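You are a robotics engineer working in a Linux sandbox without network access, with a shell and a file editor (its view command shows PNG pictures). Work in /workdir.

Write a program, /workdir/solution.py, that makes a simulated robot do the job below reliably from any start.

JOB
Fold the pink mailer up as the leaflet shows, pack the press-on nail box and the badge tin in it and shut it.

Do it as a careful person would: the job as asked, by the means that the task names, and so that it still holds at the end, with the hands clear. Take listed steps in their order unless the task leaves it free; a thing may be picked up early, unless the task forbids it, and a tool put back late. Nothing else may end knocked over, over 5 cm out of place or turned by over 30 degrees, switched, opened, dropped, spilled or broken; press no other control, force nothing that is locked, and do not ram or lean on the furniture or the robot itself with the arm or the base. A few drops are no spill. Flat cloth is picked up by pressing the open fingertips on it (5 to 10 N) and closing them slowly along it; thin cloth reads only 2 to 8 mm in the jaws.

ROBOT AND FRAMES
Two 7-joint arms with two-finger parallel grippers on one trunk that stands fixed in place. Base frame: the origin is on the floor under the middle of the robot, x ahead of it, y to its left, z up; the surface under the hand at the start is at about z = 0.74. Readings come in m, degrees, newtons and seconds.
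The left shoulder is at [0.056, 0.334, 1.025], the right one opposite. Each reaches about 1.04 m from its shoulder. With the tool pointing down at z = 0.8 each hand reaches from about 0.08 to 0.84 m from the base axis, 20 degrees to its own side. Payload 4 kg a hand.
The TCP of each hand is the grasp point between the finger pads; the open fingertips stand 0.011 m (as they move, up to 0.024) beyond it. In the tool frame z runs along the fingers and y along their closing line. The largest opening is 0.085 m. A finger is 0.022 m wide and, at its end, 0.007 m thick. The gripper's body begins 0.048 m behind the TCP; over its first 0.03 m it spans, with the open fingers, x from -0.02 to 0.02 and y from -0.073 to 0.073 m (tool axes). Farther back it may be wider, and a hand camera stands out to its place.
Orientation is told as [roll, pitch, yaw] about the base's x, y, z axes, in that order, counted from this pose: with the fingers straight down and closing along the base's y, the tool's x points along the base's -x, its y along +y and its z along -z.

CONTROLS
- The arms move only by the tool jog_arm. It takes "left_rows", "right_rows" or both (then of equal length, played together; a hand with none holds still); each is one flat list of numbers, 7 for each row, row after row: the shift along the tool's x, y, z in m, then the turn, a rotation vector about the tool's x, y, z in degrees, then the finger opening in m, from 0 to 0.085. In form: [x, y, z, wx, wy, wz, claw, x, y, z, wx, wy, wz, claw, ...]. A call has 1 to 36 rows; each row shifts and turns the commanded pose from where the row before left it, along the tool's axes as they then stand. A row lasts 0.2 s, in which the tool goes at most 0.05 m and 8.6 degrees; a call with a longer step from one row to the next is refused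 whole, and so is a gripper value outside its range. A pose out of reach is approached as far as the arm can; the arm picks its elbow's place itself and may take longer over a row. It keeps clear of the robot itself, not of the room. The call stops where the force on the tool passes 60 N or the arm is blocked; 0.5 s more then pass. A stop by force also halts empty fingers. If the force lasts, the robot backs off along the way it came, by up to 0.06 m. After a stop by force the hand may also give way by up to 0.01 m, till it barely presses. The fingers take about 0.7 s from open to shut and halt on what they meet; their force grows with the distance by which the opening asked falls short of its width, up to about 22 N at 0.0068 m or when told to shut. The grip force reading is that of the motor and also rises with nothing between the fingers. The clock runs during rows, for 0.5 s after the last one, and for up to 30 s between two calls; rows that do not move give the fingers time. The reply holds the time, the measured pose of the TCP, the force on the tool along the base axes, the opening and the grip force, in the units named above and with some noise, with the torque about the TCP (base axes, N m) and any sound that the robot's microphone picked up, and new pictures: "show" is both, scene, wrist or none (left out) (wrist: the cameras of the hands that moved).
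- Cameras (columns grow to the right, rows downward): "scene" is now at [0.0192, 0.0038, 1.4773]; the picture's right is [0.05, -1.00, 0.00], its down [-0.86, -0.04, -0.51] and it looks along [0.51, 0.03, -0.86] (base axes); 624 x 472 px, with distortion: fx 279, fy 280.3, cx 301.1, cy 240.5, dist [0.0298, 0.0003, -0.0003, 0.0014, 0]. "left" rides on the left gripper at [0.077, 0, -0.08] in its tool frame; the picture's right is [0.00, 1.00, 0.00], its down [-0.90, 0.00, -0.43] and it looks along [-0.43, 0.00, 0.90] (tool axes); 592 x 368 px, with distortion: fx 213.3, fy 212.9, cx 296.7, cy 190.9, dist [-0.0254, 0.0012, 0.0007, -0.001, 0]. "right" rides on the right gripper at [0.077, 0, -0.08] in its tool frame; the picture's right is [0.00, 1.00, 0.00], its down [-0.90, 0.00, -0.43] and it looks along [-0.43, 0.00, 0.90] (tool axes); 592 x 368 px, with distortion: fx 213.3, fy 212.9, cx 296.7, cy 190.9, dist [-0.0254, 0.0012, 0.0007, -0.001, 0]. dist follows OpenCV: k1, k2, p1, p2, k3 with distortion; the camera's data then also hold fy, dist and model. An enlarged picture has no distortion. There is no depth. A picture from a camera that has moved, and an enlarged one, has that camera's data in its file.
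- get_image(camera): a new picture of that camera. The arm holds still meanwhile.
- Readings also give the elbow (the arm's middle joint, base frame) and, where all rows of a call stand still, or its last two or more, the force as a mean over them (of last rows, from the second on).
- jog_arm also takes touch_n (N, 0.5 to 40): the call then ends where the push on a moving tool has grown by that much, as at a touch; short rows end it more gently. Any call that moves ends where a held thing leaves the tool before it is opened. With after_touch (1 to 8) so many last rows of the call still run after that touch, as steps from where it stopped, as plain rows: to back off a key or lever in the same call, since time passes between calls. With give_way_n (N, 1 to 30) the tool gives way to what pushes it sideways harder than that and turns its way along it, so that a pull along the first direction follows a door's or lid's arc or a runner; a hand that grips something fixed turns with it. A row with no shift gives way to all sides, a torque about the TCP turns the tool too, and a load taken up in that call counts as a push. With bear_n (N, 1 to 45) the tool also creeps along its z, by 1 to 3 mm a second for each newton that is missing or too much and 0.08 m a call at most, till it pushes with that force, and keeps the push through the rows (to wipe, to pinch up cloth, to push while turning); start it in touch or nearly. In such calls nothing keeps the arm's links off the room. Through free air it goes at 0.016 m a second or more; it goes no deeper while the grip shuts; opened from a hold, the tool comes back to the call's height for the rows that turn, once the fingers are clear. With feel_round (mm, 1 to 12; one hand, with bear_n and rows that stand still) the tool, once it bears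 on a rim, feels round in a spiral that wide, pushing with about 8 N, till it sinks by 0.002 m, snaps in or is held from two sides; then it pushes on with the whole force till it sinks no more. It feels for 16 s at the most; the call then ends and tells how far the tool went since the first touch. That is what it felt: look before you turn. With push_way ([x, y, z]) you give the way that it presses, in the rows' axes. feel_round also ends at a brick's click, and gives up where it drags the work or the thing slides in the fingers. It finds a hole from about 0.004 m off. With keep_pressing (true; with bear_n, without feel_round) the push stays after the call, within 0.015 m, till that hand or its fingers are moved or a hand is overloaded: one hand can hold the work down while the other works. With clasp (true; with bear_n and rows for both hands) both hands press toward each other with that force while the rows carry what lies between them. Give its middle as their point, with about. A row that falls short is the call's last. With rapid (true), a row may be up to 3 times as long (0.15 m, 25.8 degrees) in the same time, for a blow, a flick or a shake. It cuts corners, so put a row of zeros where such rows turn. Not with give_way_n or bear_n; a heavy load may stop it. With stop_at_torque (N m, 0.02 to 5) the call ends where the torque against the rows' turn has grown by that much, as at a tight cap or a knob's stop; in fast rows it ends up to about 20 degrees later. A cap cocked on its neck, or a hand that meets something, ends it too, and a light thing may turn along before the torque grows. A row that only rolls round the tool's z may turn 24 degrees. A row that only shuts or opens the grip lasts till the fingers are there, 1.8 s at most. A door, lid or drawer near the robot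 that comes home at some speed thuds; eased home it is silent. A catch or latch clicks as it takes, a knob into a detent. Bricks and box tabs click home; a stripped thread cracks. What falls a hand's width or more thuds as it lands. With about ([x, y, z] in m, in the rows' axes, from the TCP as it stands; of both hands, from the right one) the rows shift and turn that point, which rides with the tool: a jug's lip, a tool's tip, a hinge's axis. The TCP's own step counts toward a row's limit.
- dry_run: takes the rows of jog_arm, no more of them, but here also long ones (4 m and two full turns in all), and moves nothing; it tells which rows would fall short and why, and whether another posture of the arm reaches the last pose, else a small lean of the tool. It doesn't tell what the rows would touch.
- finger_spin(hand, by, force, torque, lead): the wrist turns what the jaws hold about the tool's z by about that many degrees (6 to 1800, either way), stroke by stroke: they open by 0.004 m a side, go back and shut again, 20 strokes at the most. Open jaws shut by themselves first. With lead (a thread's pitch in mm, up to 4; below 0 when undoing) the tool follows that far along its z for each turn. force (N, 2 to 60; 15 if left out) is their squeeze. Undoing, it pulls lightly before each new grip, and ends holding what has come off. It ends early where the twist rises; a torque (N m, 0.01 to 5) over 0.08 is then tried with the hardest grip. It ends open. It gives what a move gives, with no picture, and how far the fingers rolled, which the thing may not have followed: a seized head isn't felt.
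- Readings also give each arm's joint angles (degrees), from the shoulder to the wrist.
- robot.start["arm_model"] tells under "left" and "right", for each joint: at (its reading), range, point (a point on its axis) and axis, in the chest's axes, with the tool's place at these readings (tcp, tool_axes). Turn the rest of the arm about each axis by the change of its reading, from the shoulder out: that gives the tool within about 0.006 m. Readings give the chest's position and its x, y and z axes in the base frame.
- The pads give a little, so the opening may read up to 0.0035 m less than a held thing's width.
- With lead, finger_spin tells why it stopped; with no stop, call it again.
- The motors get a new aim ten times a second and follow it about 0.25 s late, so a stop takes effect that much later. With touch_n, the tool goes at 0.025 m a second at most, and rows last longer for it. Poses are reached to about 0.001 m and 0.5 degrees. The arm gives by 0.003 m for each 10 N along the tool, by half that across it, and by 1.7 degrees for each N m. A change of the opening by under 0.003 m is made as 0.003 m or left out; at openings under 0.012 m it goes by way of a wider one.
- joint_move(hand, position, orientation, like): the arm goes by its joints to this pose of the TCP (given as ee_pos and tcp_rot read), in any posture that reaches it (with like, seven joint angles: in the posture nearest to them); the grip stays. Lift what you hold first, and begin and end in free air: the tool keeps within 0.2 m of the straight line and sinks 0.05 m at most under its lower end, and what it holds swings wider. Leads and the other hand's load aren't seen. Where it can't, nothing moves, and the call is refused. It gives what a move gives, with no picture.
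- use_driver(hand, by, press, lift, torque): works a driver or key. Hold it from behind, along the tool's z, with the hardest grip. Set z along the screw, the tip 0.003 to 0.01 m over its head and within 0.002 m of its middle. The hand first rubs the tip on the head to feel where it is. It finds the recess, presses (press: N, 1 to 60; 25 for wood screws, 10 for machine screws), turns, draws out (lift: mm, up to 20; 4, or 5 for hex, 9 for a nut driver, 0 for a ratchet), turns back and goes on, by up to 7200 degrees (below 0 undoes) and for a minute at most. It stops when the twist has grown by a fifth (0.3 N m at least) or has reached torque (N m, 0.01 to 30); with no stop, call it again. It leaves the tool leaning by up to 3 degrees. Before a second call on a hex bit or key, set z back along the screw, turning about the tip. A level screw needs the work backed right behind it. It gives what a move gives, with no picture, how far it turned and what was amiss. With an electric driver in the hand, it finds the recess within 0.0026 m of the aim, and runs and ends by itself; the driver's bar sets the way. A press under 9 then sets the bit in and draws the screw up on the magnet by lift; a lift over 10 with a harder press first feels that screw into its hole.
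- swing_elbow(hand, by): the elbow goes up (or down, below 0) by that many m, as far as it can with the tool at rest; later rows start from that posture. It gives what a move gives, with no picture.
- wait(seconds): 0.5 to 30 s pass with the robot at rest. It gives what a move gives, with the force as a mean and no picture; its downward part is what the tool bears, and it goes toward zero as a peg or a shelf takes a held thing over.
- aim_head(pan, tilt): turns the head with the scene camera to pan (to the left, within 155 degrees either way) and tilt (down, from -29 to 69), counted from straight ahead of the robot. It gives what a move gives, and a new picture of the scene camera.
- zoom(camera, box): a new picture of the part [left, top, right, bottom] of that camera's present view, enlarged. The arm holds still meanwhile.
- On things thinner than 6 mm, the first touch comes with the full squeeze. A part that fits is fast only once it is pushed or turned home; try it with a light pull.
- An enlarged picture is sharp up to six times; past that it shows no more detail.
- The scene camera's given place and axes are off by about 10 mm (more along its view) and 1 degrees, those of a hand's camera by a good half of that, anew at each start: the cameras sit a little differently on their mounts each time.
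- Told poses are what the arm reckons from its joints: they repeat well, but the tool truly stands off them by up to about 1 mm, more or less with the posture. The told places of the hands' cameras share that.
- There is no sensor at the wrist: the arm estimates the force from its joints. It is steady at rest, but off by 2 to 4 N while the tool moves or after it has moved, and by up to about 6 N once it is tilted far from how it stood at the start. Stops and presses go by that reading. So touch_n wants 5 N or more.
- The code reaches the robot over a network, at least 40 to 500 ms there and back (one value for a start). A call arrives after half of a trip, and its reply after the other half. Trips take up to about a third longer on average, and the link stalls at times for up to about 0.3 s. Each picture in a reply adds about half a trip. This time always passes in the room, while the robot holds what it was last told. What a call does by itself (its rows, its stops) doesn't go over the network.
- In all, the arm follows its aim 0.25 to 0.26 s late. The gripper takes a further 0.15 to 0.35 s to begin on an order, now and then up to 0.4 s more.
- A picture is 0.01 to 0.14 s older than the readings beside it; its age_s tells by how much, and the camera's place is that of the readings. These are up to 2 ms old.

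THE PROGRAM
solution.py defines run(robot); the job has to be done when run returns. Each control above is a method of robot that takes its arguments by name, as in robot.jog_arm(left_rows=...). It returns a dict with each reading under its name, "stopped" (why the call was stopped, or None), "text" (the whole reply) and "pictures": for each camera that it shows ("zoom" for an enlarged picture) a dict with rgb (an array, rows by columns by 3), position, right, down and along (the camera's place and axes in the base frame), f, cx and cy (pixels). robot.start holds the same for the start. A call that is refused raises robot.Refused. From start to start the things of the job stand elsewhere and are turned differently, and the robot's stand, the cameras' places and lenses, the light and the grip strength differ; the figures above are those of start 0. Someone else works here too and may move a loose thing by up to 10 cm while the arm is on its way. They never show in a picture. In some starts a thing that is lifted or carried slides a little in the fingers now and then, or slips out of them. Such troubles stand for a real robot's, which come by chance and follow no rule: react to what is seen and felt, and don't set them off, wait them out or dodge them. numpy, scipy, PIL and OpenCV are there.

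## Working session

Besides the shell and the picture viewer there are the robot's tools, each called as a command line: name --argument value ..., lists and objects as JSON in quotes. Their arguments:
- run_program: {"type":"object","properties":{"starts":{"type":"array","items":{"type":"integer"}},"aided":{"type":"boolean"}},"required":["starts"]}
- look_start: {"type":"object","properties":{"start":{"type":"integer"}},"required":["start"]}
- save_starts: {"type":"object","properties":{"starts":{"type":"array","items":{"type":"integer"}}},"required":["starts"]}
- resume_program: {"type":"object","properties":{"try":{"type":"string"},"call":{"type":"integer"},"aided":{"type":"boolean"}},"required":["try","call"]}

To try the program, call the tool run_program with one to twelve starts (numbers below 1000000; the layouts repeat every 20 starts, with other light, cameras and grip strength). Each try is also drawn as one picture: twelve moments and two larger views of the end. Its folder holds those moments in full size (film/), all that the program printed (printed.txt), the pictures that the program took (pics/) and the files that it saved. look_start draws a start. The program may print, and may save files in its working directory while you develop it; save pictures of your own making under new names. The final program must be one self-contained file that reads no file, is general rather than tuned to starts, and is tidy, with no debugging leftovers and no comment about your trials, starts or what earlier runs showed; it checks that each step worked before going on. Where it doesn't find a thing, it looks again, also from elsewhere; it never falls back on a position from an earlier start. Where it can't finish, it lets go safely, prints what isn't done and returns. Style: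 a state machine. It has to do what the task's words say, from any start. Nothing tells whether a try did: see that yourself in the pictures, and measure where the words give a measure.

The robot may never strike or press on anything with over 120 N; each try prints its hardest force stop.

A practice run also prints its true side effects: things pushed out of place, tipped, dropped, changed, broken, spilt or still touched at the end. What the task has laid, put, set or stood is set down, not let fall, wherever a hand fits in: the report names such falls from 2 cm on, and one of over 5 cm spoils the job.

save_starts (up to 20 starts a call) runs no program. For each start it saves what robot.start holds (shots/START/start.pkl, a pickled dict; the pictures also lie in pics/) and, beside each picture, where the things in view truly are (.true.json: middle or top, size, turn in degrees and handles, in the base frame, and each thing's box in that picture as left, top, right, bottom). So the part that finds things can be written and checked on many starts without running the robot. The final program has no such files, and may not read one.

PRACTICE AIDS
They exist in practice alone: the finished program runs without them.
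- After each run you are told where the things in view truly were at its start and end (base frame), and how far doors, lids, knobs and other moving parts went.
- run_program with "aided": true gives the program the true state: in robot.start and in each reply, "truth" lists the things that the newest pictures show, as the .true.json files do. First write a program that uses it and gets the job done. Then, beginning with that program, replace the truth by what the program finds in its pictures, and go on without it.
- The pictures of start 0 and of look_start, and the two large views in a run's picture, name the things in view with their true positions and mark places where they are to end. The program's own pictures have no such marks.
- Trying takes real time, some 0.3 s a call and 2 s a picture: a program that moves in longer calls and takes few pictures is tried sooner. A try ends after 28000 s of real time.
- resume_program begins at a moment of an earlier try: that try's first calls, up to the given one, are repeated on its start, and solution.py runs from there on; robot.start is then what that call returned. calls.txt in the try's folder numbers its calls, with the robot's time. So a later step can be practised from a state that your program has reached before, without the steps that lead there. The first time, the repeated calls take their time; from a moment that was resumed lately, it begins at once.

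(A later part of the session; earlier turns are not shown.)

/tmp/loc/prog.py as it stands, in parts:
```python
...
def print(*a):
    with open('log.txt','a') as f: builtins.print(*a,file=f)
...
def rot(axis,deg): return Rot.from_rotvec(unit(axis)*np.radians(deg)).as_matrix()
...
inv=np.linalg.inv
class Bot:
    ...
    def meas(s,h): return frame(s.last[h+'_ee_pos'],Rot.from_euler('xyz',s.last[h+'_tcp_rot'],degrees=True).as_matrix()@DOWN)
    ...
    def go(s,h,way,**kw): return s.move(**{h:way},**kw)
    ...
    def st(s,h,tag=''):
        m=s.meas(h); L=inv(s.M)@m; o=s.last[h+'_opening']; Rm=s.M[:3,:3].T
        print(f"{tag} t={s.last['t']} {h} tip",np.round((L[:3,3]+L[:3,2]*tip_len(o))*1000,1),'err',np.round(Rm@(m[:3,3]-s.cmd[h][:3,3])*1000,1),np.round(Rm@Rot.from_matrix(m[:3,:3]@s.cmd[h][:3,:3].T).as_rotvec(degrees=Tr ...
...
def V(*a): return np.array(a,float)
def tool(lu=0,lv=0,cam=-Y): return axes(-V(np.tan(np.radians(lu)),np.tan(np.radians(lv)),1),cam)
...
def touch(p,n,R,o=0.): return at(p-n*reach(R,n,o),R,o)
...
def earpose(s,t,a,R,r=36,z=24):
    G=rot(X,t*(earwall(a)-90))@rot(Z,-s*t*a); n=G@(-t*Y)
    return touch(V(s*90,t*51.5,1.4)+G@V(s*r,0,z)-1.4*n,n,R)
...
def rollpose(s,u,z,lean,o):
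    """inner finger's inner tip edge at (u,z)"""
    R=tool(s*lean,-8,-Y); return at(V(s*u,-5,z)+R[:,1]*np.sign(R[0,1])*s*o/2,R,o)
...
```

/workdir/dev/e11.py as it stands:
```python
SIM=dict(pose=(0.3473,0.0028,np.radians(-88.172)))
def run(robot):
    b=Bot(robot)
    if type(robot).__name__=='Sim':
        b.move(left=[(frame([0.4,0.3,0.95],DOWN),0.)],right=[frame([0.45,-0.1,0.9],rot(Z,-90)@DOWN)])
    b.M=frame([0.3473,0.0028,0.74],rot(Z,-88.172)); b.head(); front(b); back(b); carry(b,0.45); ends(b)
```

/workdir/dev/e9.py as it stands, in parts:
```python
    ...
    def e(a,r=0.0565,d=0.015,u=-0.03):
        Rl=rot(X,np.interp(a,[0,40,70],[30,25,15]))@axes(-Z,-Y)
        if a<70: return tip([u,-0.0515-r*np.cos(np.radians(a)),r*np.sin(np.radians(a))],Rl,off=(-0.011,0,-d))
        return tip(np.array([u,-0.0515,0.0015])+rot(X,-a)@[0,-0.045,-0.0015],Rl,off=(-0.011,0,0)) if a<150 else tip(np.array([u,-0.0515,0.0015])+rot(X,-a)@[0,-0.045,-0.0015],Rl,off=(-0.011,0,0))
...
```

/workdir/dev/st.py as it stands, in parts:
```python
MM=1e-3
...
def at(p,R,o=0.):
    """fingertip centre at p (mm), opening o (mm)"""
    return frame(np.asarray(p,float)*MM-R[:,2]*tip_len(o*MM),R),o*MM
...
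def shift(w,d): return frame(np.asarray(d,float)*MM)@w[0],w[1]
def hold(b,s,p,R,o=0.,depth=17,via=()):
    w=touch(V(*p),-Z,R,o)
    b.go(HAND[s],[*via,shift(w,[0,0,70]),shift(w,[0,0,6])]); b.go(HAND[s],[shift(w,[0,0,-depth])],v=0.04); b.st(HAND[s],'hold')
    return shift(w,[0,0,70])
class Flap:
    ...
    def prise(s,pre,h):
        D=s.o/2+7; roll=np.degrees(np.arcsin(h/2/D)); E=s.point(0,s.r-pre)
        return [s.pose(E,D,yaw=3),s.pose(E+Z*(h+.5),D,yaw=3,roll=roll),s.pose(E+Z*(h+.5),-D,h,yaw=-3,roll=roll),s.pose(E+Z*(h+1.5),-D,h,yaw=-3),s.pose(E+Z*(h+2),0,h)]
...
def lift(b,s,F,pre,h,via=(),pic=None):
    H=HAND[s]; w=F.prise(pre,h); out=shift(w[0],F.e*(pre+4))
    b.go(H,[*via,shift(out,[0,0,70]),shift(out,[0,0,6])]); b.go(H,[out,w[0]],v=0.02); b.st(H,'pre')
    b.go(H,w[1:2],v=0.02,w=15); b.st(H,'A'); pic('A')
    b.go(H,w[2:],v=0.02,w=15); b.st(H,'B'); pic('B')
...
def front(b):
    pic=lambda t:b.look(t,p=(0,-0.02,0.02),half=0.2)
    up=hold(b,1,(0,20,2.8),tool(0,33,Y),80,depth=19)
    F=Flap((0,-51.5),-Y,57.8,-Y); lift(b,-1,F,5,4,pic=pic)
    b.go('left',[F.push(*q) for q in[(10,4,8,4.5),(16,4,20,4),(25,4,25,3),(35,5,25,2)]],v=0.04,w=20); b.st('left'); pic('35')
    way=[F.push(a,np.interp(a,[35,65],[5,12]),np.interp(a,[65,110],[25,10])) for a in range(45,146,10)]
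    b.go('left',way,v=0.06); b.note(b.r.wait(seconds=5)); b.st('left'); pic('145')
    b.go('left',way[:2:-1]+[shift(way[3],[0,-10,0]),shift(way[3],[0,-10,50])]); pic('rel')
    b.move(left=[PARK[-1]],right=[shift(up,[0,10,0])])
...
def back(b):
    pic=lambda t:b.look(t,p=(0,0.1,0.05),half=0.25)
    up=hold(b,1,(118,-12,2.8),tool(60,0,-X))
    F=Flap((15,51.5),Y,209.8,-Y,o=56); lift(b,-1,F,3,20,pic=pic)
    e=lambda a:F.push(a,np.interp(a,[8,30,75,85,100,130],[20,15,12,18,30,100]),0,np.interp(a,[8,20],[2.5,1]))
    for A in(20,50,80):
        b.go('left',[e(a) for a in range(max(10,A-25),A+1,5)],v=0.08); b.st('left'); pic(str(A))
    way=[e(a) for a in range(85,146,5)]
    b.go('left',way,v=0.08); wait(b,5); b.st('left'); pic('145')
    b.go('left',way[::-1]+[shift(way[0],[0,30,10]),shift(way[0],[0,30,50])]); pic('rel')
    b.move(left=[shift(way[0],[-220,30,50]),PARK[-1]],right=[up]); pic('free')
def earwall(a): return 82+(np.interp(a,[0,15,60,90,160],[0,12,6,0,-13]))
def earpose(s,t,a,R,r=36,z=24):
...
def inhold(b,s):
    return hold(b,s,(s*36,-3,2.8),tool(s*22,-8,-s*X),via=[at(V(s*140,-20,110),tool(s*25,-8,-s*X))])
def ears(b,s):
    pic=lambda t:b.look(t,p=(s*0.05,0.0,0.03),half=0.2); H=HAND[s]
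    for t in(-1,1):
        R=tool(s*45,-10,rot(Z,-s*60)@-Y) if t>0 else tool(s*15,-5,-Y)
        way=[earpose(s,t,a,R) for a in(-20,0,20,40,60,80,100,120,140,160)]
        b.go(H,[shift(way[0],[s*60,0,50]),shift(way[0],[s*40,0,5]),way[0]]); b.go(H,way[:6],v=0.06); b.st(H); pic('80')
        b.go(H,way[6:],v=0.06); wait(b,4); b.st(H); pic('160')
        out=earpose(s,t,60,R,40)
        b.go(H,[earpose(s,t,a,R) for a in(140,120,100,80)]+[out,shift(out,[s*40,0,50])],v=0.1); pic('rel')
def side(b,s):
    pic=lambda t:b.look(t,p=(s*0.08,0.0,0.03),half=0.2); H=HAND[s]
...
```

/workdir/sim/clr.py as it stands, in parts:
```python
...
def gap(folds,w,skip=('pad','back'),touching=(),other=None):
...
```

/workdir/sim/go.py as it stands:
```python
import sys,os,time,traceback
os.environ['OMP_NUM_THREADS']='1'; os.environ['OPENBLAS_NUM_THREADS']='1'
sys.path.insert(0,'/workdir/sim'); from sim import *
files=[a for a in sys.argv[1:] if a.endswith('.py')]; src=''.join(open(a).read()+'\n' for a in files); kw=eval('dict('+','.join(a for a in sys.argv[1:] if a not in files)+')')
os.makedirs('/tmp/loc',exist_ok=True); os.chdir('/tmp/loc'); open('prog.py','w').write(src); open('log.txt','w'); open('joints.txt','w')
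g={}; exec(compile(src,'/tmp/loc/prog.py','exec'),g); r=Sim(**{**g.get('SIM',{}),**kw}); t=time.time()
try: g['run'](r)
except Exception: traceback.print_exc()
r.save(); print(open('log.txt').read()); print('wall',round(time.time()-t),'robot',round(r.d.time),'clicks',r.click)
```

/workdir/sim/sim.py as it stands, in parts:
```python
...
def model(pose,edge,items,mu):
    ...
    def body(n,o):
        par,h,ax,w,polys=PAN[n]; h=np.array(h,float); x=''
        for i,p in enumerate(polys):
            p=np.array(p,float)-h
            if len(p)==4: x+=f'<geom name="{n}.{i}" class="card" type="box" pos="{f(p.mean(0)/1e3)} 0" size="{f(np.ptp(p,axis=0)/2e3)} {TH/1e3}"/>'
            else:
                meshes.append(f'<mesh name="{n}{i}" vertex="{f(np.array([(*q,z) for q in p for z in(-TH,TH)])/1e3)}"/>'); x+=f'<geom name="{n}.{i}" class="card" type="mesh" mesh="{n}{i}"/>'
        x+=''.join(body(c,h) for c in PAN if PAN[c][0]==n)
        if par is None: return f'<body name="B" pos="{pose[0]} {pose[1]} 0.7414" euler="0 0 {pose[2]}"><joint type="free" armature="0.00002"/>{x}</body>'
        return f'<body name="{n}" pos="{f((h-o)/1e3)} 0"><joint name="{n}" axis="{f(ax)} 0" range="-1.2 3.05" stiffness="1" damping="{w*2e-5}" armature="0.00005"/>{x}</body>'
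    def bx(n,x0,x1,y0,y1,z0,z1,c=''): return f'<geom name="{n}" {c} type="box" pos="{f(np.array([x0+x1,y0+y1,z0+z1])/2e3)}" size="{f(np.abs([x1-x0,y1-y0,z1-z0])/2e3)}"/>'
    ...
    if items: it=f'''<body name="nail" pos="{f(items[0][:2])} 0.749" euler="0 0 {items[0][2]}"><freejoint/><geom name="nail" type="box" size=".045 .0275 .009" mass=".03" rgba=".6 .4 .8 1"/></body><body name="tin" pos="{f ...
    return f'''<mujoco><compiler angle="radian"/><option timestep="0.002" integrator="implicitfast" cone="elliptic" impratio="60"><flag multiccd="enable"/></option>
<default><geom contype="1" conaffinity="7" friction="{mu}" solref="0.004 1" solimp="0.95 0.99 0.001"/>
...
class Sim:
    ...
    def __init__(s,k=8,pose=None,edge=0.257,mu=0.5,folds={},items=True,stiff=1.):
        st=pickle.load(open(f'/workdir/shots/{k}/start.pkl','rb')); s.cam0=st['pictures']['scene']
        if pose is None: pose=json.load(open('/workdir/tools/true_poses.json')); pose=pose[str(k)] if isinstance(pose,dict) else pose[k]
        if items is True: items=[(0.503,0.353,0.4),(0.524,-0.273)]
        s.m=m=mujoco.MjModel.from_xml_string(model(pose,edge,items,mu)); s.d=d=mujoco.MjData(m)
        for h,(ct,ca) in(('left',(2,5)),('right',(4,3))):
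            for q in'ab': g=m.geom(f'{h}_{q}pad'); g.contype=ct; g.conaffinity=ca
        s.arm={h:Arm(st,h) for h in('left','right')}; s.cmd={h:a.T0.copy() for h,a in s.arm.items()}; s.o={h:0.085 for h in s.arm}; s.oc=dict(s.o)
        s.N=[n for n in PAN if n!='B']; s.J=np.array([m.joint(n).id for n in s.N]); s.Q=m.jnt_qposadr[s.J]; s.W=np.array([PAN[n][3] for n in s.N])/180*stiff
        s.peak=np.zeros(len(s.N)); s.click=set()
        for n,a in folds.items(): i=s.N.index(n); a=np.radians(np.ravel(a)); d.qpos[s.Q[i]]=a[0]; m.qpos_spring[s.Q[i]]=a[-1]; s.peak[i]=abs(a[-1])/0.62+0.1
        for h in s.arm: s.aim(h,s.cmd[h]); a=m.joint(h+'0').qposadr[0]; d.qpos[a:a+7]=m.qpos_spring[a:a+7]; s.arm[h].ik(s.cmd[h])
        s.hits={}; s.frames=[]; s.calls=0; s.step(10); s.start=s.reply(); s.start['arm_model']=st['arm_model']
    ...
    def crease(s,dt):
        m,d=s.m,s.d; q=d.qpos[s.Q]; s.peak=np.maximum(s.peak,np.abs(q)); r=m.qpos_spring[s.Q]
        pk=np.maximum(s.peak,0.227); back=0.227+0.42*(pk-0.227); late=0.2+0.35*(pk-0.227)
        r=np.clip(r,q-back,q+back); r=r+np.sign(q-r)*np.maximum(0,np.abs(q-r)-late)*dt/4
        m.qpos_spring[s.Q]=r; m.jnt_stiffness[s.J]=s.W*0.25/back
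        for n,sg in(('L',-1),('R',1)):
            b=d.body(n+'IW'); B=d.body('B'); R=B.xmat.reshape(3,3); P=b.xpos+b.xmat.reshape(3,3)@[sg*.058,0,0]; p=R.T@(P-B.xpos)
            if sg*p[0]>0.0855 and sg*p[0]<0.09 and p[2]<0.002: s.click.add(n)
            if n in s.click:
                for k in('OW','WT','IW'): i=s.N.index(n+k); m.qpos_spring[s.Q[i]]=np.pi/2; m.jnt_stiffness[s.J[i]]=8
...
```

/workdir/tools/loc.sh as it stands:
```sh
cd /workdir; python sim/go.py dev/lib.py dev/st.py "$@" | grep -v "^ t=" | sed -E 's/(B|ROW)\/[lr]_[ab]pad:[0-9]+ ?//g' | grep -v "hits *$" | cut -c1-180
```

View /workdir/pics/m.png

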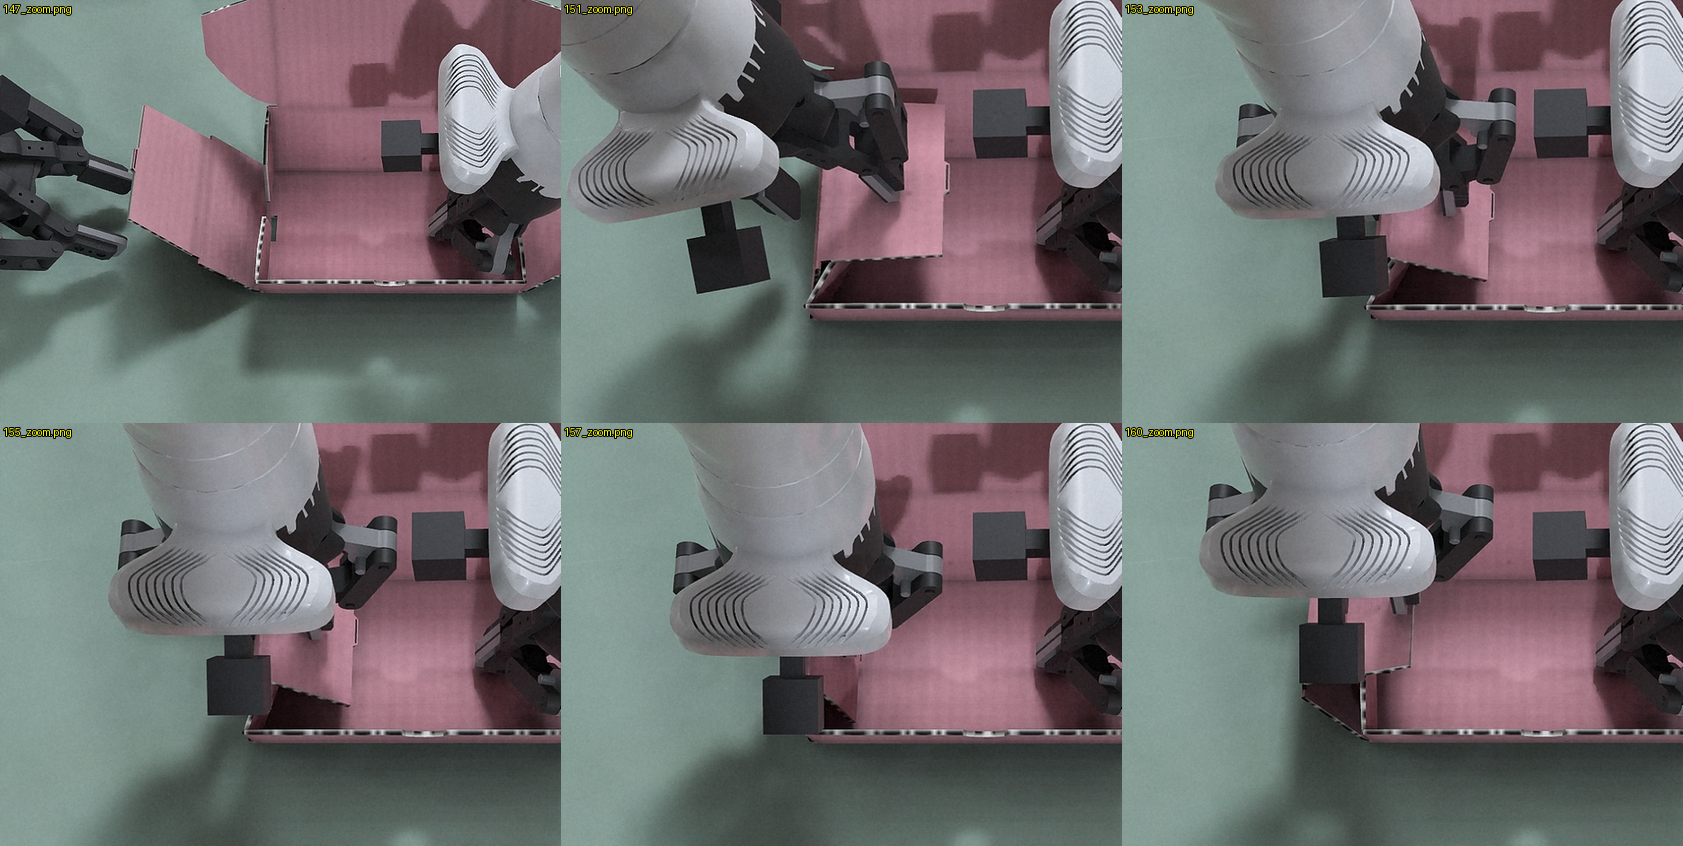

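```bash
cd /workdir; python - <<'E'
s=open('sim/sim.py').read()
s=s.replace('''stiffness="1" damping="{w*2e-5}"''','''stiffness="1" frictionloss="{w/180*0.027}" solreffriction="0.004 1" solimpfriction="0.99 0.999 0.001" damping="{w*2e-5}"''')
s=s.replace("back=0.227+0.42*(pk-0.227); late=0.2+0.35*(pk-0.227)","back=0.227+0.48*(pk-0.227); late=0.21+0.395*(pk-0.227)")
s=s.replace("s.W*0.25/back","s.W*0.225/back")
s=s.replace("m.qpos_spring[s.Q[i]]=a[-1];","m.qpos_spring[s.Q[i]]=a[-1]*0.915;")
open('sim/sim.py','w').write(s)
E
sh tools/loc.sh dev/e11.py | grep -E "LOOK|!!|wall"
cat > /tmp/o1.py <<'E'
exec(open('/workdir/sim/clr.py').read())
from scipy.optimize import minimize
W=dict(FW=90,BW=90)
s=1
oth=[earpose(1,-1,160,tool(15,-5,-Y)),earpose(1,1,160,tool(45,-10,rot(Z,-60)@-Y)),rollpose(1,50,62,20,50),rollpose(1,52,42,12,46),rollpose(1,62,28,5,36),rollpose(1,72,24,0,23),rollpose(1,78,75,0,24)]
def ev(p):
    u,v,lu,lv,yaw=p; w=touch(V(-u,v,2.8),-Z,tool(-lu,lv,rot(Z,yaw)@-Y))
    return [gap(W,w,touching=('B',)),gap({**W,'LFE':98,'LBE':98},w,touching=('B',))]+[(g[0]-10,g[1]) for g in [gap({},w,touching=('B',),other=o) for o in oth]]
for yaw in(0,30,45,60,90):
    r=minimize(lambda p:-min(ev([*p,yaw]))[0],[30,0,18,-6],method='Nelder-Mead',options=dict(maxfev=150,initial_simplex=np.array([30,0,18,-6])+np.vstack([np.zeros(4),np.eye(4)*6])))
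    print(yaw,r.x.round(1),ev([*r.x,yaw]))
E
python /tmp/o1.py
```

```text
LOOK A 13.0 FW=4 |0 0 1 y-88.2 t0
LOOK B 14.5 FW=5 |0 0 1 y-88.2 t0
LOOK 35 16.8 FW=32 |0 0 1 y-88.2 t0
LOOK 145 24.5 FW=140 LFE=-3 RFE=-3 |0 0 1 y-88.2 t0
LOOK rel 27.2 FW=83 |0 0 1 y-88.2 t0
LOOK A 40.6 BW=3 FW=78 L=3 |-0 -0 2 y-88.0 t0
LOOK B 42.9 BW=3 FW=78 L=3 |-0 -0 2 y-87.9 t0
LOOK 20 44.4 BW=11 FW=78 L=10 TF=3 |-0 -0 2 y-87.9 t0
LOOK 50 47.3 BW=40 FW=77 L=12 TF=4 |-0 -0 2 y-87.9 t0
LOOK 80 50.2 BW=70 FW=77 L=12 TF=4 |-0 -1 2 y-87.9 t0
LOOK 145 60.1 BW=139 FW=76 L=10 LBE=-3 RBE=-3 |-0 -1 1 y-87.8 t0
LOOK rel 63.6 BW=81 FW=76 |-0 -1 2 y-87.8 t0
LOOK free 66.1 BW=81 FW=76 |-0 -1 1 y-87.8 t0
LOOK 80 80.8 BW=71 FW=82 LFE=84 |0 -0 1 y-90.0 t0
LOOK 160 86.7 BW=71 FW=69 LFE=159 |0 -0 1 y-90.0 t0
LOOK rel 89.0 BW=71 FW=69 LFE=93 |0 -0 1 y-90.0 t0
LOOK 80 94.2 BW=82 FW=71 LBE=79 LFE=92 |0 -0 1 y-90.0 t0
LOOK 160 100.1 BW=64 FW=72 LBE=154 LFE=91 |0 -0 1 y-90.0 t0
LOOK rel 102.4 BW=65 FW=73 LBE=90 LFE=91 |0 -0 1 y-90.0 t0
LOOK 80 115.5 BW=68 FW=82 LBE=89 LFE=90 RFE=84 |0 -0 1 y-90.0 t0
LOOK 160 121.4 BW=69 FW=69 LBE=88 LFE=89 RFE=159 |0 -0 1 y-90.0 t0
LOOK rel 123.7 BW=69 FW=69 LBE=88 LFE=89 RFE=93 |0 -0 1 y-90.0 t0
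LOOK 80 128.9 BW=83 FW=71 LBE=87 LFE=89 RBE=79 RFE=92 |0 -0 1 y-90.0 t0
LOOK 160 134.8 BW=64 FW=72 LBE=87 LFE=88 RBE=154 RFE=92 |0 -0 1 y-90.0 t0
LOOK rel 137.1 BW=65 FW=73 LBE=86 LFE=88 RBE=90 RFE=91 |-0 -0 1 y-90.0 t0
LOOK A 142.2 BW=66 FW=73 LBE=86 LFE=88 RBE=89 RFE=91 RIW=2 ROW=4 RWT=2 |-0 -0 1 y-90.0 t0
LOOK B 144.1 BW=67 FW=74 LBE=86 LFE=88 RBE=89 RFE=91 RIW=3 ROW=4 RWT=3 |-0 -0 1 y-90.0 t0
LOOK 50 147.2 BW=68 FW=74 LBE=86 LFE=88 RBE=89 RFE=90 RIW=7 ROW=43 RWT=8 |-0 -0 1 y-90.0 t0
LOOK 93 152.3 BW=68 FW=74 LBE=85 LFE=87 RBE=90 RFE=90 ROW=90 |-0 -0 1 y-90.0 t0
LOOK rel 154.0 BW=68 FW=74 LBE=85 LFE=87 RBE=90 RFE=90 ROW=49 |-0 -0 1 y-90.0 t0
LOOK A 165.8 BW=70 FW=75 LBE=85 LFE=87 LIW=2 LOW=4 LWT=2 RBE=88 RFE=89 ROW=47 |-0 -0 1 y-90.0 t0
LOOK B 167.7 BW=70 FW=75 LBE=85 LFE=87 LIW=3 LOW=4 LWT=3 RBE=88 RFE=89 ROW=46 |-0 -0 1 y-90.0 t0
LOOK 50 170.8 BW=71 FW=75 LBE=84 LFE=87 LIW=7 LOW=43 LWT=8 RBE=88 RFE=89 ROW=46 |-0 -0 1 y-90.0 t0
LOOK 93 175.9 BW=71 FW=75 LBE=90 LFE=90 LOW=90 RBE=87 RFE=88 ROW=46 |0 -0 1 y-90.0 t0
LOOK rel 177.6 BW=71 FW=75 LBE=90 LFE=90 LOW=49 RBE=87 RFE=88 ROW=45 |0 -0 1 y-90.0 t0
LOOK flat 185.2 BW=71 FW=75 LBE=105 LFE=108 LIW=20 LOW=95 LWT=65 RBE=86 RFE=88 ROW=45 |0 -0 1 y-90.0 t0
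LOOK down 186.5 BW=71 FW=75 LBE=88 LFE=89 LIW=72 LOW=87 LWT=73 RBE=86 RFE=88 ROW=45 |0 -0 1 y-90.0 t0
LOOK near 187.6 BW=71 FW=75 LBE=89 LFE=89 LIW=101 LOW=89 LWT=73 RBE=86 RFE=88 ROW=45 |0 -0 1 y-90.0 t0
LOOK shut 188.7 BW=71 FW=75 LBE=89 LFE=89 LIW=109 LOW=89 LWT=72 RBE=86 RFE=88 ROW=45 |0 -0 1 y-90.0 t0
LOOK free 190.2 BW=71 FW=75 LBE=87 LFE=88 LIW=62 LOW=60 LWT=42 RBE=86 RFE=87 ROW=45 |0 -0 1 y-90.0 t0
   !! force []
   !! force []
LOOK flat 199.0 BW=71 FW=76 LBE=80 LFE=80 LIW=74 LOW=56 LWT=42 RBE=88 RFE=88 ROW=85 |-0 -1 1 y-90.9 t0
LOOK down 200.3 BW=71 FW=76 LBE=82 LFE=82 LIW=73 LOW=57 LWT=43 RBE=88 RFE=88 RIW=6 ROW=81 RWT=5 |-3 -1 1 y-90.9 t0
LOOK near 201.4 BW=71 FW=76 LBE=83 LFE=83 LIW=73 LOW=57 LWT=43 RBE=89 RFE=89 ROW=86 |-3 -1 1 y-90.9 t0
LOOK shut 202.5 BW=71 FW=76 LBE=83 LFE=83 LIW=73 LOW=57 LWT=43 RBE=89 RFE=89 RIW=-2 ROW=88 |-3 -1 1 y-90.9 t0
LOOK free 204.0 BW=71 FW=75 LBE=92 LFE=92 LIW=73 LOW=61 LWT=43 RBE=89 RFE=89 RIW=3 ROW=77 RWT=4 |-3 -1 8 y-90.9 t4
   !! force []
LOOK done 204.8 BW=71 FW=75 LBE=95 LFE=93 LIW=75 LOW=62 LWT=41 RBE=89 RFE=89 RIW=3 ROW=67 RWT=3 |-3 -1 1 y-90.9 t0
wall 17 robot 205 clicks set()
0 [30.5  8.3 13.3 -8.5] [(4.2, 'box/L'), (4.2, 'box/L'), (16.9, 'bcoupler/other'), (20.0, ''), (18.0, 'bcoupler/other'), (12.2, 'bcoupler/other'), (7.699999999999999, 'bcoupler/other'), (4.300000000000001, 'bdriver/other'), (20.0, '')]
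30 [ 30.8  19.4   7.6 -18.8] [(7.2, 'acoupler/FW'), (6.4, 'acoupler/LFE'), (9.7, 'cam/other'), (10.8, 'bpad/BW'), (10.8, 'bpad/BW'), (9.600000000000001, 'bcoupler/other'), (7.199999999999999, 'bcoupler/other'), (6.600000000000001, 'vis/other'), (9.100000000000001, 'vis/other')]
45 [31.   0.3 18.7 -0.3] [(-0.2, 'box/LLW'), (-0.2, 'box/LLW'), (0.0, 'cam/other'), (20.0, ''), (20.0, ''), (19.6, 'cam/other'), (13.3, 'cam/other'), (15.899999999999999, 'cam/other'), (19.6, 'vis/other')]
60 [29.3 -9.5 22.2  0.8] [(-0.0, 'bcoupler/L'), (-0.0, 'bcoupler/L'), (0.40000000000000036, 'cam/other'), (18.0, 'aback/FW'), (16.0, 'cam/other'), (4.300000000000001, 'cam/other'), (8.7, 'cam/other'), (15.5, 'cam/other'), (7.300000000000001, 'cam/other')]
90 [36.  -6.7 20.5 -2.7] [(-1.4, 'acoupler/FW'), (-1.4, 'acoupler/FW'), (-0.9000000000000004, 'cam/other'), (20.0, ''), (11.600000000000001, 'cam/other'), (0.9000000000000004, 'cam/other'), (2.0999999999999996, 'cam/other'), (10.7, 'cam/other'), (4.300000000000001, 'cam/other')]
```

```bash
cd /workdir; python - <<'E'
s=open('sim/sim.py').read()
s=s.replace('impratio="60">','impratio="60" noslip_iterations="2">')
open('sim/sim.py','w').write(s)
s=open('dev/st.py').read()
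s=s.replace("hold(b,s,(s*36,-3,2.8),tool(s*22,-8,-s*X),via=[at(V(s*140,-20,110),tool(s*25,-8,-s*X))])","hold(b,s,(s*31,6,2.8),tool(s*14,-11),via=[at(V(s*160,-20,130),tool(s*14,-11)),at(V(s*50,0,110),tool(s*14,-11))])")
s=s.replace("for a in range(45,146,10)]","for a in range(45,156,10)]").replace("way=[e(a) for a in range(85,146,5)]","way=[e(a) for a in range(85,156,5)]")
s=s.replace("return 82+(np.interp(a,[0,15,60,90,160],[0,12,6,0,-13]))","return 85+(np.interp(a,[0,15,60,90,160],[0,12,6,0,-13]))")
s=s.replace("""        b.go(H,[earpose(s,t,a,R) for a in(140,120,100,80)]+[out,shift(out,[s*40,0,50])],v=0.1); pic('rel')
""","""        way=[earpose(s,t,a,R) for a in(140,120,100,80)]+[out]
        if s>0:
            if t>0: R=tool(s*45,10,rot(Z,-s*60)@-Y)
            w=touch(V(s*78,t*52,35),-t*Y,R); out=shift(w,[s*40,t*20,0]); way+=[out,shift(w,[0,t*20,0]),w,shift(w,[0,t*20,0]),out]
        b.go(H,way+[shift(out,[s*40,0,50])],v=0.1); pic('rel')
""")
open('dev/st.py','w').write(s)
E
sh tools/loc.sh dev/e11.py | grep -v "^hold\|^pre\|^A t\|^B t" | sed -E 's/\|-?0 -?0 1 y-90.0 t0//'
```

```text
LOOK A 13.0 FW=4 |-0 -0 1 y-88.2 t0
     hits FW/l_bpad:5
LOOK B 14.5 FW=5 |-0 0 1 y-88.2 t0
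     hits FW/l_bpad:5 FW/l_apad:8
LOOK 35 16.8 FW=32 |-0 0 1 y-88.2 t0
     hits FW/l_apad:3 FW/l_bpad:3
LOOK 145 24.7 FW=146 LFE=-5 RFE=-5 |-1 -1 1 y-88.0 t0
     hits FW/l_apad:8 FW/l_bpad:7 LFE/LOW:19 RFE/ROW:20 B/LFE:56 B/RFE:56
LOOK rel 27.6 FW=87 |-1 -2 1 y-88.0 t0
     hits B/LFE:56 B/RFE:56 FW/l_apad:8 FW/l_bpad:7 LFE/LOW:19 RFE/ROW:20
LOOK A 41.0 BW=3 FW=87 L=3 |-1 -2 2 y-88.0 t0
     hits TF/l_apad:3 l_bpad/table:1
LOOK B 43.3 FW=87 |-1 -2 1 y-88.0 t0
     hits TF/l_apad:1 TF/l_bpad:3
LOOK 20 44.8 BW=7 FW=87 L=9 TF=4 |-1 -2 1 y-88.0 t0
     hits TF/l_apad:3 TF/l_bpad:5 
LOOK 50 47.7 FW=87 L=7 |-1 -2 2 y-88.0 t0
     hits TF/l_apad:3 TF/l_bpad:5 
LOOK 80 50.6 FW=87 L=7 |-1 -2 2 y-88.0 t0
LOOK 145 60.9 FW=87 L=7 |-1 -2 2 y-88.0 t0
LOOK rel 64.8 FW=87 L=7 |-1 -2 2 y-88.0 t0
LOOK free 67.3 FW=87 L=7 |-1 -2 1 y-88.0 t0
mailer at [  0.4329   0.0015 -89.6107] 5
LOOK 80 83.6 FW=92 L=7 LFE=83 |-0 -0 1 y-89.6 t0
     hits FW/r_apad:12 FW/r_bpad:20 TF/leaflet:20 LFE/l_bpad:2 LFE/l_bback:3 LFE/LOW:1
LOOK 160 89.5 FW=73 L=7 LFE=159 |-0 -0 1 y-89.6 t0
     hits LFE/l_bback:3 LFE/l_bpad:2
LOOK rel 91.8 FW=73 L=7 LFE=94 |-0 -0 1 y-89.6 t0
     hits LFE/l_bpad:2 LFE/l_bback:1
LOOK 80 97.0 FW=73 L=7 LFE=94 |-0 -0 1 y-89.6 t0
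LOOK 160 102.9 FW=73 L=7 LFE=94 |-0 -0 1 y-89.6 t0
LOOK rel 105.2 FW=73 L=7 LFE=94 |-0 -0 1 y-89.6 t0
LOOK 80 115.3 FW=74 L=7 LFE=94 RFE=85 |-0 -0 1 y-89.6 t0
     hits RFE/r_apad:2 LFE/l_acoupler:2 RFE/r_aback:2
LOOK 160 121.2 FW=72 L=7 LFE=94 RFE=158 |-0 -0 1 y-89.6 t0
     hits LFE/l_acoupler:1 RFE/r_aback:2 RFE/r_apad:2
LOOK rel 125.5 FW=84 L=7 LFE=92 RFE=93 |-0 -0 1 y-89.4 t0
     hits RFE/r_apad:2 RFE/r_aback:1 FW/r_apad:7 FW/r_bpad:2 LFE/l_acoupler:8
LOOK 80 130.7 FW=84 L=7 LFE=92 RFE=93 |-0 -0 1 y-89.4 t0
LOOK 160 136.6 FW=84 L=7 LFE=92 RFE=93 |-0 -0 1 y-89.4 t0
LOOK rel 140.9 FW=84 L=7 LFE=92 RFE=93 |-0 -0 1 y-89.4 t0
LOOK A 146.0 FW=84 L=7 LFE=92 RFE=93 RIW=2 ROW=4 RWT=3 |-0 -0 1 y-89.4 t0
     hits RIW/r_apad:5 r_bpad/table:0
LOOK B 147.9 FW=84 L=7 LFE=92 RFE=93 RIW=3 ROW=4 RWT=3 |0 -0 1 y-89.3 t0
     hits RIW/r_apad:4 RIW/r_bpad:5
LOOK 50 151.0 FW=84 L=7 LFE=92 RFE=93 RIW=7 ROW=44 RWT=8 |0 -0 1 y-89.3 t0
     hits RIW/r_apad:1 RIW/r_bpad:2
LOOK 93 156.1 FW=84 L=7 LFE=92 RFE=93 ROW=91 |0 -0 1 y-89.3 t0
     hits RIW/r_bpad:3 RWT/r_bpad:3 RFE/ROW:0
LOOK rel 157.8 FW=84 L=7 LFE=92 RFE=93 ROW=49 |0 -0 1 y-89.3 t0
LOOK A 170.2 FW=84 L=7 LFE=92 LIW=2 LOW=4 LWT=2 RFE=93 ROW=49 |0 -0 1 y-89.3 t0
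     hits LIW/l_apad:5 l_apad/table:0 l_bpad/table:0
LOOK B 172.1 FW=84 L=7 LFE=92 LIW=3 LOW=4 LWT=3 RFE=93 ROW=49 |0 -0 1 y-89.3 t0
     hits LIW/l_apad:4 LIW/l_bpad:5
LOOK 50 175.2 FW=84 L=7 LFE=92 LIW=7 LOW=44 LWT=8 RFE=93 ROW=49 |0 -0 1 y-89.3 t0
     hits LIW/l_apad:1 LIW/l_bpad:2
LOOK 93 180.3 FW=84 L=7 LFE=92 LOW=91 RFE=93 ROW=49 |0 -0 1 y-89.3 t0
     hits LIW/l_bpad:3 LWT/l_apad:0 LWT/l_bpad:4 LOW/l_bpad:6 LFE/LOW:0
LOOK rel 182.0 FW=84 L=7 LFE=92 LOW=49 RFE=93 ROW=49 |0 -0 1 y-89.3 t0
     hits LOW/l_bpad:2
LOOK flat 189.6 FW=84 L=7 LFE=97 LIW=12 LOW=91 LWT=77 RFE=93 ROW=49 |0 -0 1 y-89.3 t0
     hits LIW/l_bback:2 LFE/LOW:4 LIW/l_bpad:4
LOOK down 190.9 FW=84 L=7 LFE=89 LIW=36 LOW=89 LWT=106 RFE=93 ROW=49 |0 -0 1 y-89.3 t0
     hits LFE/LOW:2 LIW/l_bpad:4 LFE/LWT:6 LOW/l_apad:10
LOOK near 192.0 FW=84 L=7 LFE=89 LIW=64 LOW=89 LWT=104 RFE=93 ROW=49 |0 -0 1 y-89.3 t0
     hits LFE/LOW:2 LFE/LWT:5 LIW/l_bpad:11 LOW/l_apad:7 LFE/LIW:1 B/LIW:3
LOOK shut 193.1 FW=84 L=7 LFE=89 LIW=83 LOW=89 LWT=95 RFE=93 ROW=49 |0 -0 1 y-89.3 t0
     hits B/LIW:8 LFE/LOW:0 LFE/LWT:1 LFE/LIW:1 LOW/l_apad:9 LIW/l_bpad:19
LOOK free 194.6 FW=84 L=7 LFE=89 LIW=84 LOW=89 LWT=95 RFE=93 ROW=49 |0 -0 1 y-89.3 t0
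     hits B/LIW:2 LFE/LOW:1 LFE/LIW:3 LOW/l_apad:4 LIW/l_bpad:4
LOOK flat 203.4 FW=84 L=7 LFE=89 LIW=90 LOW=90 LWT=91 RFE=102 RIW=12 ROW=92 RWT=76 |0 -1 1 y-89.5 t0
     hits B/LIW:1 LFE/LOW:3 LFE/LIW:9 LOW/l_apad:10 LIW/l_bpad:8 RIW/r_aback:3 RFE/ROW:5 RIW/r_apad:4
LOOK down 204.7 FW=84 L=7 LFE=89 LIW=90 LOW=90 LWT=91 RFE=89 RIW=36 ROW=89 RWT=105 |0 -1 1 y-89.5 t0
     hits LFE/LOW:1 LFE/LIW:7 RFE/ROW:2 LOW/l_apad:9 LIW/l_bpad:7 RIW/r_apad:4 RFE/RWT:5 
LOOK near 205.8 FW=84 L=7 LFE=89 LIW=90 LOW=90 LWT=91 RFE=89 RIW=65 ROW=89 RWT=103 |0 -1 1 y-89.5 t0
     hits LFE/LOW:1 LFE/LIW:7 RFE/ROW:1 RFE/RWT:5 RFE/RIW:1 LOW/l_apad:9 LIW/l_bpad:7 RIW/r_apad:11 B/RIW:3
LOOK shut 206.9 FW=84 L=7 LFE=89 LIW=90 LOW=90 LWT=91 RFE=89 RIW=84 ROW=89 RWT=95 |0 -1 1 y-89.5 t0
     hits B/RIW:8 LFE/LOW:1 LFE/LIW:7 RFE/RWT:1 RFE/RIW:1 LOW/l_apad:9 LIW/l_bpad:7 RIW/r_apad:17
LOOK free 208.4 FW=84 L=7 LFE=89 LIW=91 LOW=90 LWT=91 RFE=89 RIW=84 ROW=89 RWT=95 |0 -1 2 y-89.5 t0
     hits B/RIW:2 LFE/LOW:1 LFE/LIW:7 RFE/ROW:1 RFE/RIW:3 LOW/l_apad:9 LIW/l_bpad:7 RIW/r_apad:3
LOOK done 210.7 FW=84 L=7 LFE=89 LIW=90 LOW=90 LWT=90 RFE=89 RIW=84 ROW=89 RWT=95 |0 -1 1 y-89.6 t0
     hits B/RIW:2 LFE/LOW:1 LFE/LIW:7 RFE/ROW:1 RFE/RIW:3 LOW/l_apad:9 LIW/l_bpad:7

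wall 37 robot 211 clicks {'L'}
```

```bash
cd /workdir; python - <<'E'
s=open('sim/sim.py').read()
s=s.replace(' noslip_iterations="2"','').replace('solimpfriction="0.99 0.999 0.001"','solimpfriction="0.9999 0.9999 0.001"')
open('sim/sim.py','w').write(s)
s=open('dev/st.py').read()
s=s.replace("b.go(H,[out,w[0]],v=0.02); b.st(H,'pre')\n","""b.go(H,[out,shift(w[0],-F.e*2)],v=0.02); b.st(H,'pre')
    off=((inv(b.M)@b.meas(H))[:3,3]-w[0][0][:3,3])@F.e/MM-pre-0.5; F.c=F.c+F.e*off; w=F.prise(pre,h); print('edge off',round(off,1)); b.go(H,w[:1])
""")
open('dev/st.py','w').write(s)
E
sh tools/loc.sh dev/e11.py | grep -v "^hold\|^pre\|^A t\|^B t" | sed -E 's/\|-?0 -?0 1 y-90.0 t0//' | grep -E "LOOK (rel|fl|do|ne|sh|fr)|!!|wall|coupler|knuckle|cam|box|edge"
```

```text
edge off -1.3
LOOK rel 28.3 FW=88 |0 0 1 y-88.2 t0
edge off -1.7
LOOK rel 66.4 BW=64 FW=83 L=41 |-0 -1 1 y-87.5 t0
LOOK free 68.9 BW=64 FW=83 L=41 |-0 -1 1 y-87.5 t0
LOOK rel 93.6 BW=55 FW=73 L=38 LFE=94 
LOOK rel 107.0 BW=49 FW=73 L=36 LFE=94 |1 1 1 y-91.0 t0
     hits LFE/l_acoupler:1 RFE/r_apad:2 RFE/r_aback:2 RFE/ROW:1
LOOK rel 127.3 BW=50 FW=85 L=36 LFE=90 RFE=94 |1 1 1 y-91.0 t0
LOOK rel 142.7 BW=50 FW=85 L=31 LFE=90 RFE=94 |1 2 1 y-90.1 t0
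     hits RBE/r_apad:4 RLW/r_afollower:5 RLW/r_acoupler:9
edge off -0.7
LOOK rel 160.5 BW=51 FW=85 L=31 LFE=90 RBE=-2 RFE=94 ROW=50 |0 2 1 y-90.1 t0
edge off -1.6
LOOK rel 185.6 BW=51 FW=85 L=32 LBE=-2 LFE=90 LOW=50 RBE=-2 RFE=94 ROW=50 |1 2 1 y-90.0 t0
LOOK flat 193.2 BW=51 FW=85 L=32 LBE=-2 LFE=94 LIW=12 LOW=91 LWT=77 RBE=-2 RFE=94 ROW=50 |1 2 1 y-90.0 t0
LOOK down 194.5 BW=51 FW=85 L=32 LBE=-2 LFE=89 LIW=32 LOW=90 LWT=110 RBE=-2 RFE=94 ROW=50 |1 2 1 y-90.0 t0
LOOK near 195.6 BW=51 FW=85 L=32 LBE=-2 LFE=89 LIW=59 LOW=89 LWT=107 RBE=-2 RFE=94 ROW=50 |1 2 1 y-90.0 t0
LOOK shut 196.7 BW=50 FW=85 L=32 LBE=-2 LFE=89 LIW=79 LOW=89 LWT=97 RBE=-2 RFE=94 ROW=50 |1 2 1 y-90.0 t0
LOOK free 198.2 BW=50 FW=85 L=32 LBE=-2 LFE=89 LIW=79 LOW=89 LWT=96 RBE=-2 RFE=94 ROW=50 |1 2 1 y-90.0 t0
LOOK flat 207.0 BW=50 FW=85 L=32 LBE=-2 LFE=89 LIW=91 LOW=90 LWT=91 RBE=-2 RFE=98 RIW=12 ROW=91 RWT=77 |0 2 1 y-90.0 t0
LOOK down 208.3 BW=50 FW=85 L=32 LBE=-2 LFE=89 LIW=91 LOW=90 LWT=91 RBE=-2 RFE=89 RIW=34 ROW=89 RWT=107 |0 2 1 y-90.0 t0
LOOK near 209.4 BW=50 FW=85 L=32 LBE=-2 LFE=89 LIW=91 LOW=90 LWT=91 RBE=-2 RFE=89 RIW=62 ROW=89 RWT=106 |0 2 1 y-90.0 t0
LOOK shut 210.5 BW=50 FW=85 L=32 LBE=-2 LFE=89 LIW=91 LOW=90 LWT=91 RBE=-2 RFE=89 RIW=82 ROW=89 RWT=96 |0 2 1 y-90.0 t0
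LOOK free 212.0 BW=50 FW=85 L=32 LBE=-2 LFE=89 LIW=91 LOW=90 LWT=91 RBE=-2 RFE=89 RIW=82 ROW=89 RWT=95 |0 2 2 y-90.0 t0
LOOK done 214.3 BW=50 FW=85 L=32 LBE=-2 LFE=89 LIW=90 LOW=90 LWT=90 RBE=-2 RFE=89 RIW=82 ROW=89 RWT=95 |0 2 1 y-90.0 t0
wall 19 robot 214 clicks {'L'}
```

```bash
cd /workdir; python - <<'E'
s=open('dev/st.py').read()
s=s.replace("np.interp(a,[8,30,75,85,100,130],[20,15,12,18,30,100])","np.interp(a,[8,30,75,85,100,125,135],[20,15,12,18,30,90,163])")
s=s.replace("-pre-0.5; F.c","-pre; F.c")
open('dev/st.py','w').write(s)
E
sh tools/loc.sh dev/e11.py | grep -v "^hold\|^pre\|^A t\|^B t" | sed -E 's/\|-?0 -?0 1 y-90.0 t0//' | grep -E "LOOK (145|rel|fl|do|ne|sh|fr)|!!|wall|coupler|knuckle|cam|box|edge"
```

```text
edge off -0.8
LOOK 145 25.4 FW=146 LFE=-7 RFE=-7 |0 0 1 y-88.2 t0
LOOK rel 28.3 FW=88 |0 0 1 y-88.2 t0
edge off -1.2
LOOK 145 63.3 BW=41 FW=127 L=141 TF=-49 |-0 -1 1 y-87.6 t0
LOOK rel 67.2 BW=54 FW=85 L=87 TF=-23 |-0 -1 1 y-87.6 t0
LOOK free 69.7 BW=54 FW=85 L=87 TF=-23 |-0 -1 1 y-87.6 t0
     hits TF/r_acoupler:1 FW/r_bpad:13 FW/r_apad:12 TF/r_box:10 BW/LLW:30 BW/RLW:30 TF/r_palm:9 TF/r_body:12 LFE/l_bpad:2 LFE/l_bback:3 LFE/LOW:2
LOOK rel 94.2 BW=16 FW=73 L=126 LFE=94 TF=-25 |0 0 1 y-89.8 t0
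     hits BW/LLW:5 BW/RLW:5 TF/r_palm:2 TF/r_body:5 LLW/l_bfollower:10 TF/r_box:2
LOOK rel 107.6 BW=14 FW=73 L=126 LFE=94 TF=-19 |1 2 1 y-91.3 t0
     hits BW/LLW:5 BW/RLW:5 TF/r_box:1 LLW/l_bfollower:8 TF/r_body:4
     hits BW/LLW:22 BW/RLW:22 TF/r_body:4 TF/l_box:9 LFE/l_acoupler:4 RFE/r_apad:2 RFE/r_aback:2
     hits RFE/r_aback:3 BW/LLW:22 BW/RLW:22 TF/l_box:8 RFE/r_apad:2 TF/l_palm:2 TF/l_body:5
LOOK rel 127.9 BW=20 FW=84 L=125 LFE=82 RFE=94 TF=-28 |0 3 1 y-91.4 t0
     hits BW/LLW:6 BW/RLW:6 TF/l_palm:6 TF/l_body:5 RLW/r_afollower:14 TF/l_box:7 L/r_afollower:2
LOOK rel 143.3 BW=24 FW=84 L=126 LFE=82 RFE=94 RLW=-24 TF=-39 |-5 9 1 y-85.5 t0
     hits BW/LLW:16 BW/RLW:6 L/r_afollower:1 TF/l_box:1 RLW/r_afollower:7 TF/l_body:5 RLW/r_acoupler:2 TF/l_palm:9 RLW/r_aback:18 RLW/r_aknuckle:28 TF/l_aknuckle:1
edge off -4.6
LOOK rel 161.1 BW=22 FW=84 L=126 LFE=82 RFE=93 RLW=-23 ROW=50 RWT=-18 TF=-32 |-5 10 1 y-84.7 t0
edge off 2.8
     hits BW/LLW:9 BW/RLW:7 TF/l_palm:2 TF/l_body:4 RBE/ROW:1 TF/l_box:1 TF/r_box:6 RFE/r_bcoupler:4 LIW/l_bpad:10
     hits RFE/r_bcoupler:3 BW/LLW:9 BW/RLW:7 TF/r_box:5 LIW/l_bpad:9
     hits RFE/r_bcoupler:3 BW/LLW:9 BW/RLW:7 TF/r_box:5 LIW/l_bpad:21
     hits RFE/r_bcoupler:2 BW/LLW:9 BW/RLW:7 TF/r_box:5 LIW/l_bpad:4 LIW/l_apad:2
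LOOK rel 186.2 BW=21 FW=85 L=129 LFE=82 LIW=83 LLW=2 LWT=2 RFE=82 RLW=-23 ROW=46 RWT=-17 TF=-33 |-12 17 1 y-81.6 t0
     hits RFE/r_bcoupler:21 BW/LLW:9 BW/RLW:7 TF/r_box:5 LIW/l_apad:4 LIW/l_bpad:50 RFE/ROW:2 LLW/l_bfollower:3
LOOK flat 193.8 BW=19 FW=85 L=135 LFE=83 LIW=83 LLW=2 LWT=2 RFE=80 RLW=-23 ROW=42 RWT=-17 TF=-34 |-12 17 1 y-81.5 t0
     hits RFE/ROW:2 RFE/r_bcoupler:15 BW/LLW:23 BW/RLW:16 TF/r_box:5 TF/l_bpad:5 TF/l_bknuckle:10 LFE/l_apad:10
LOOK down 195.1 BW=26 FW=88 L=145 LFE=83 LIW=83 LLW=2 LWT=2 RFE=77 RLW=-27 ROW=22 RWT=-17 TF=-70 |-12 17 1 y-81.5 t0
     hits LFE/l_apad:43 RFE/ROW:8 RFE/r_bcoupler:15 BW/LLW:92 BW/RLW:82 TF/l_bknuckle:20 TF/l_bpad:16 TF/r_palm:2
   !! force []
LOOK near 195.9 BW=28 FW=87 L=143 LFE=95 LIW=83 LLW=2 LWT=2 RFE=78 RLW=-30 ROW=30 RWT=-17 TF=-70 |-12 17 1 y-81.5 t0
     hits LFE/l_apad:45 RFE/ROW:9 RFE/r_bcoupler:15 BW/LLW:100 BW/RLW:88 TF/l_bknuckle:15 TF/l_bpad:9
   !! force []
LOOK shut 197.9 BW=27 FW=87 L=143 LFE=93 LIW=83 LLW=2 LWT=2 RFE=78 RLW=-31 ROW=27 RWT=-17 TF=-70 |-12 17 1 y-81.5 t0
     hits RFE/ROW:12 RFE/r_bcoupler:16 BW/LLW:104 BW/RLW:90 TF/l_apad:10 TF/l_bknuckle:13 TF/l_bpad:8 LFE/l_apad:47
   !! force []
LOOK free 198.8 BW=29 FW=88 L=143 LFE=76 LIW=83 LLW=2 LWT=2 RFE=78 RLW=-31 ROW=26 RWT=-16 TF=-70 |-12 17 1 y-81.5 t0
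     hits RFE/ROW:18 RFE/r_bcoupler:18 BW/LLW:99 BW/RLW:86 TF/l_bknuckle:15 TF/l_bpad:8 LFE/l_apad:48
   !! force []
   !! force []
LOOK flat 206.8 BW=27 FW=88 L=141 LFE=95 LIW=83 LLW=2 LWT=2 RFE=89 RIW=5 RLW=-55 ROW=77 RWT=-7 TF=-67 |-12 20 1 y-82.5 t0
     hits LFE/l_apad:53 RFE/ROW:23 RFE/r_bcoupler:15 BW/LLW:109 BW/RLW:93 TF/l_bknuckle:18 TF/l_bpad:14 LFE/LOW:7 B/LFE:5 B/RFE:4 TF/l_bcoupler:3 RIW/r_bpad:4 RIW/RLW:4 RIW/r_bknuc
LOOK down 208.1 BW=27 FW=88 L=141 LFE=95 LIW=83 LLW=2 LWT=2 RFE=89 RIW=11 RLW=-62 ROW=77 RWT=4 TF=-67 |-12 20 1 y-82.5 t0
     hits LFE/l_apad:4 BW/LLW:71 BW/RLW:10 TF/l_bcoupler:3 TF/l_bknuckle:7 TF/l_bpad:1 RIW/RLW:4 RIW/r_bknuckle:6 RIW/r_palm:9
LOOK near 209.2 BW=27 FW=88 L=141 LFE=95 LIW=83 LLW=2 LWT=2 RFE=88 RIW=7 RLW=-70 ROW=83 RWT=-2 TF=-67 |-12 20 1 y-82.5 t0
     hits LFE/l_apad:5 BW/LLW:71 BW/RLW:6 TF/l_bcoupler:3 TF/l_bknuckle:7 TF/l_bpad:1 RIW/RLW:5 RWT/r_bpad:5 RIW/r_palm:12 RIW/r_bknuckle:13 RFE/ROW:4 RFE/r_apad:6 FW/r_apad:1
LOOK shut 210.3 BW=27 FW=87 L=141 LFE=95 LIW=83 LWT=2 RFE=88 RIW=5 RLW=-72 ROW=87 RWT=-6 TF=-67 |-12 20 1 y-82.5 t0
     hits FW/r_apad:3 LFE/l_apad:5 RFE/ROW:10 RFE/r_apad:18 BW/LLW:70 BW/RLW:3 TF/l_bcoupler:3 TF/l_bknuckle:7 TF/l_bpad:1 RIW/RLW:8 RWT/r_bpad:7 RIW/r_palm:22 RIW/r_bknuckle:20
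LOOK free 211.8 BW=28 FW=87 L=141 LFE=93 LIW=83 LWT=2 RFE=88 RIW=7 RLW=-63 ROW=79 TF=-67 |-11 23 3 y-81.2 t1
     hits LFE/l_apad:5 RFE/ROW:7 RFE/r_apad:11 BW/LLW:69 BW/RLW:6 TF/l_bcoupler:3 TF/l_bknuckle:7 TF/l_bpad:3 RIW/RLW:4 RWT/r_bpad:4 RIW/r_palm:13 RIW/r_bknuckle:5 RIW/r_bpad:5
   !! force []
LOOK done 212.4 BW=29 FW=90 L=139 LFE=64 LIW=83 RFE=89 RIW=8 RLW=-57 ROW=76 TF=-60 |-5 27 1 y-82.1 t0
     hits LFE/l_apad:52 BW/LLW:91 BW/RLW:20 TF/l_bcoupler:4 TF/l_bknuckle:18 TF/l_bpad:8 RIW/RLW:3 RIW/r_bpad:3 B/RFE:4 LFE/LOW:9
wall 22 robot 212 clicks set()
```

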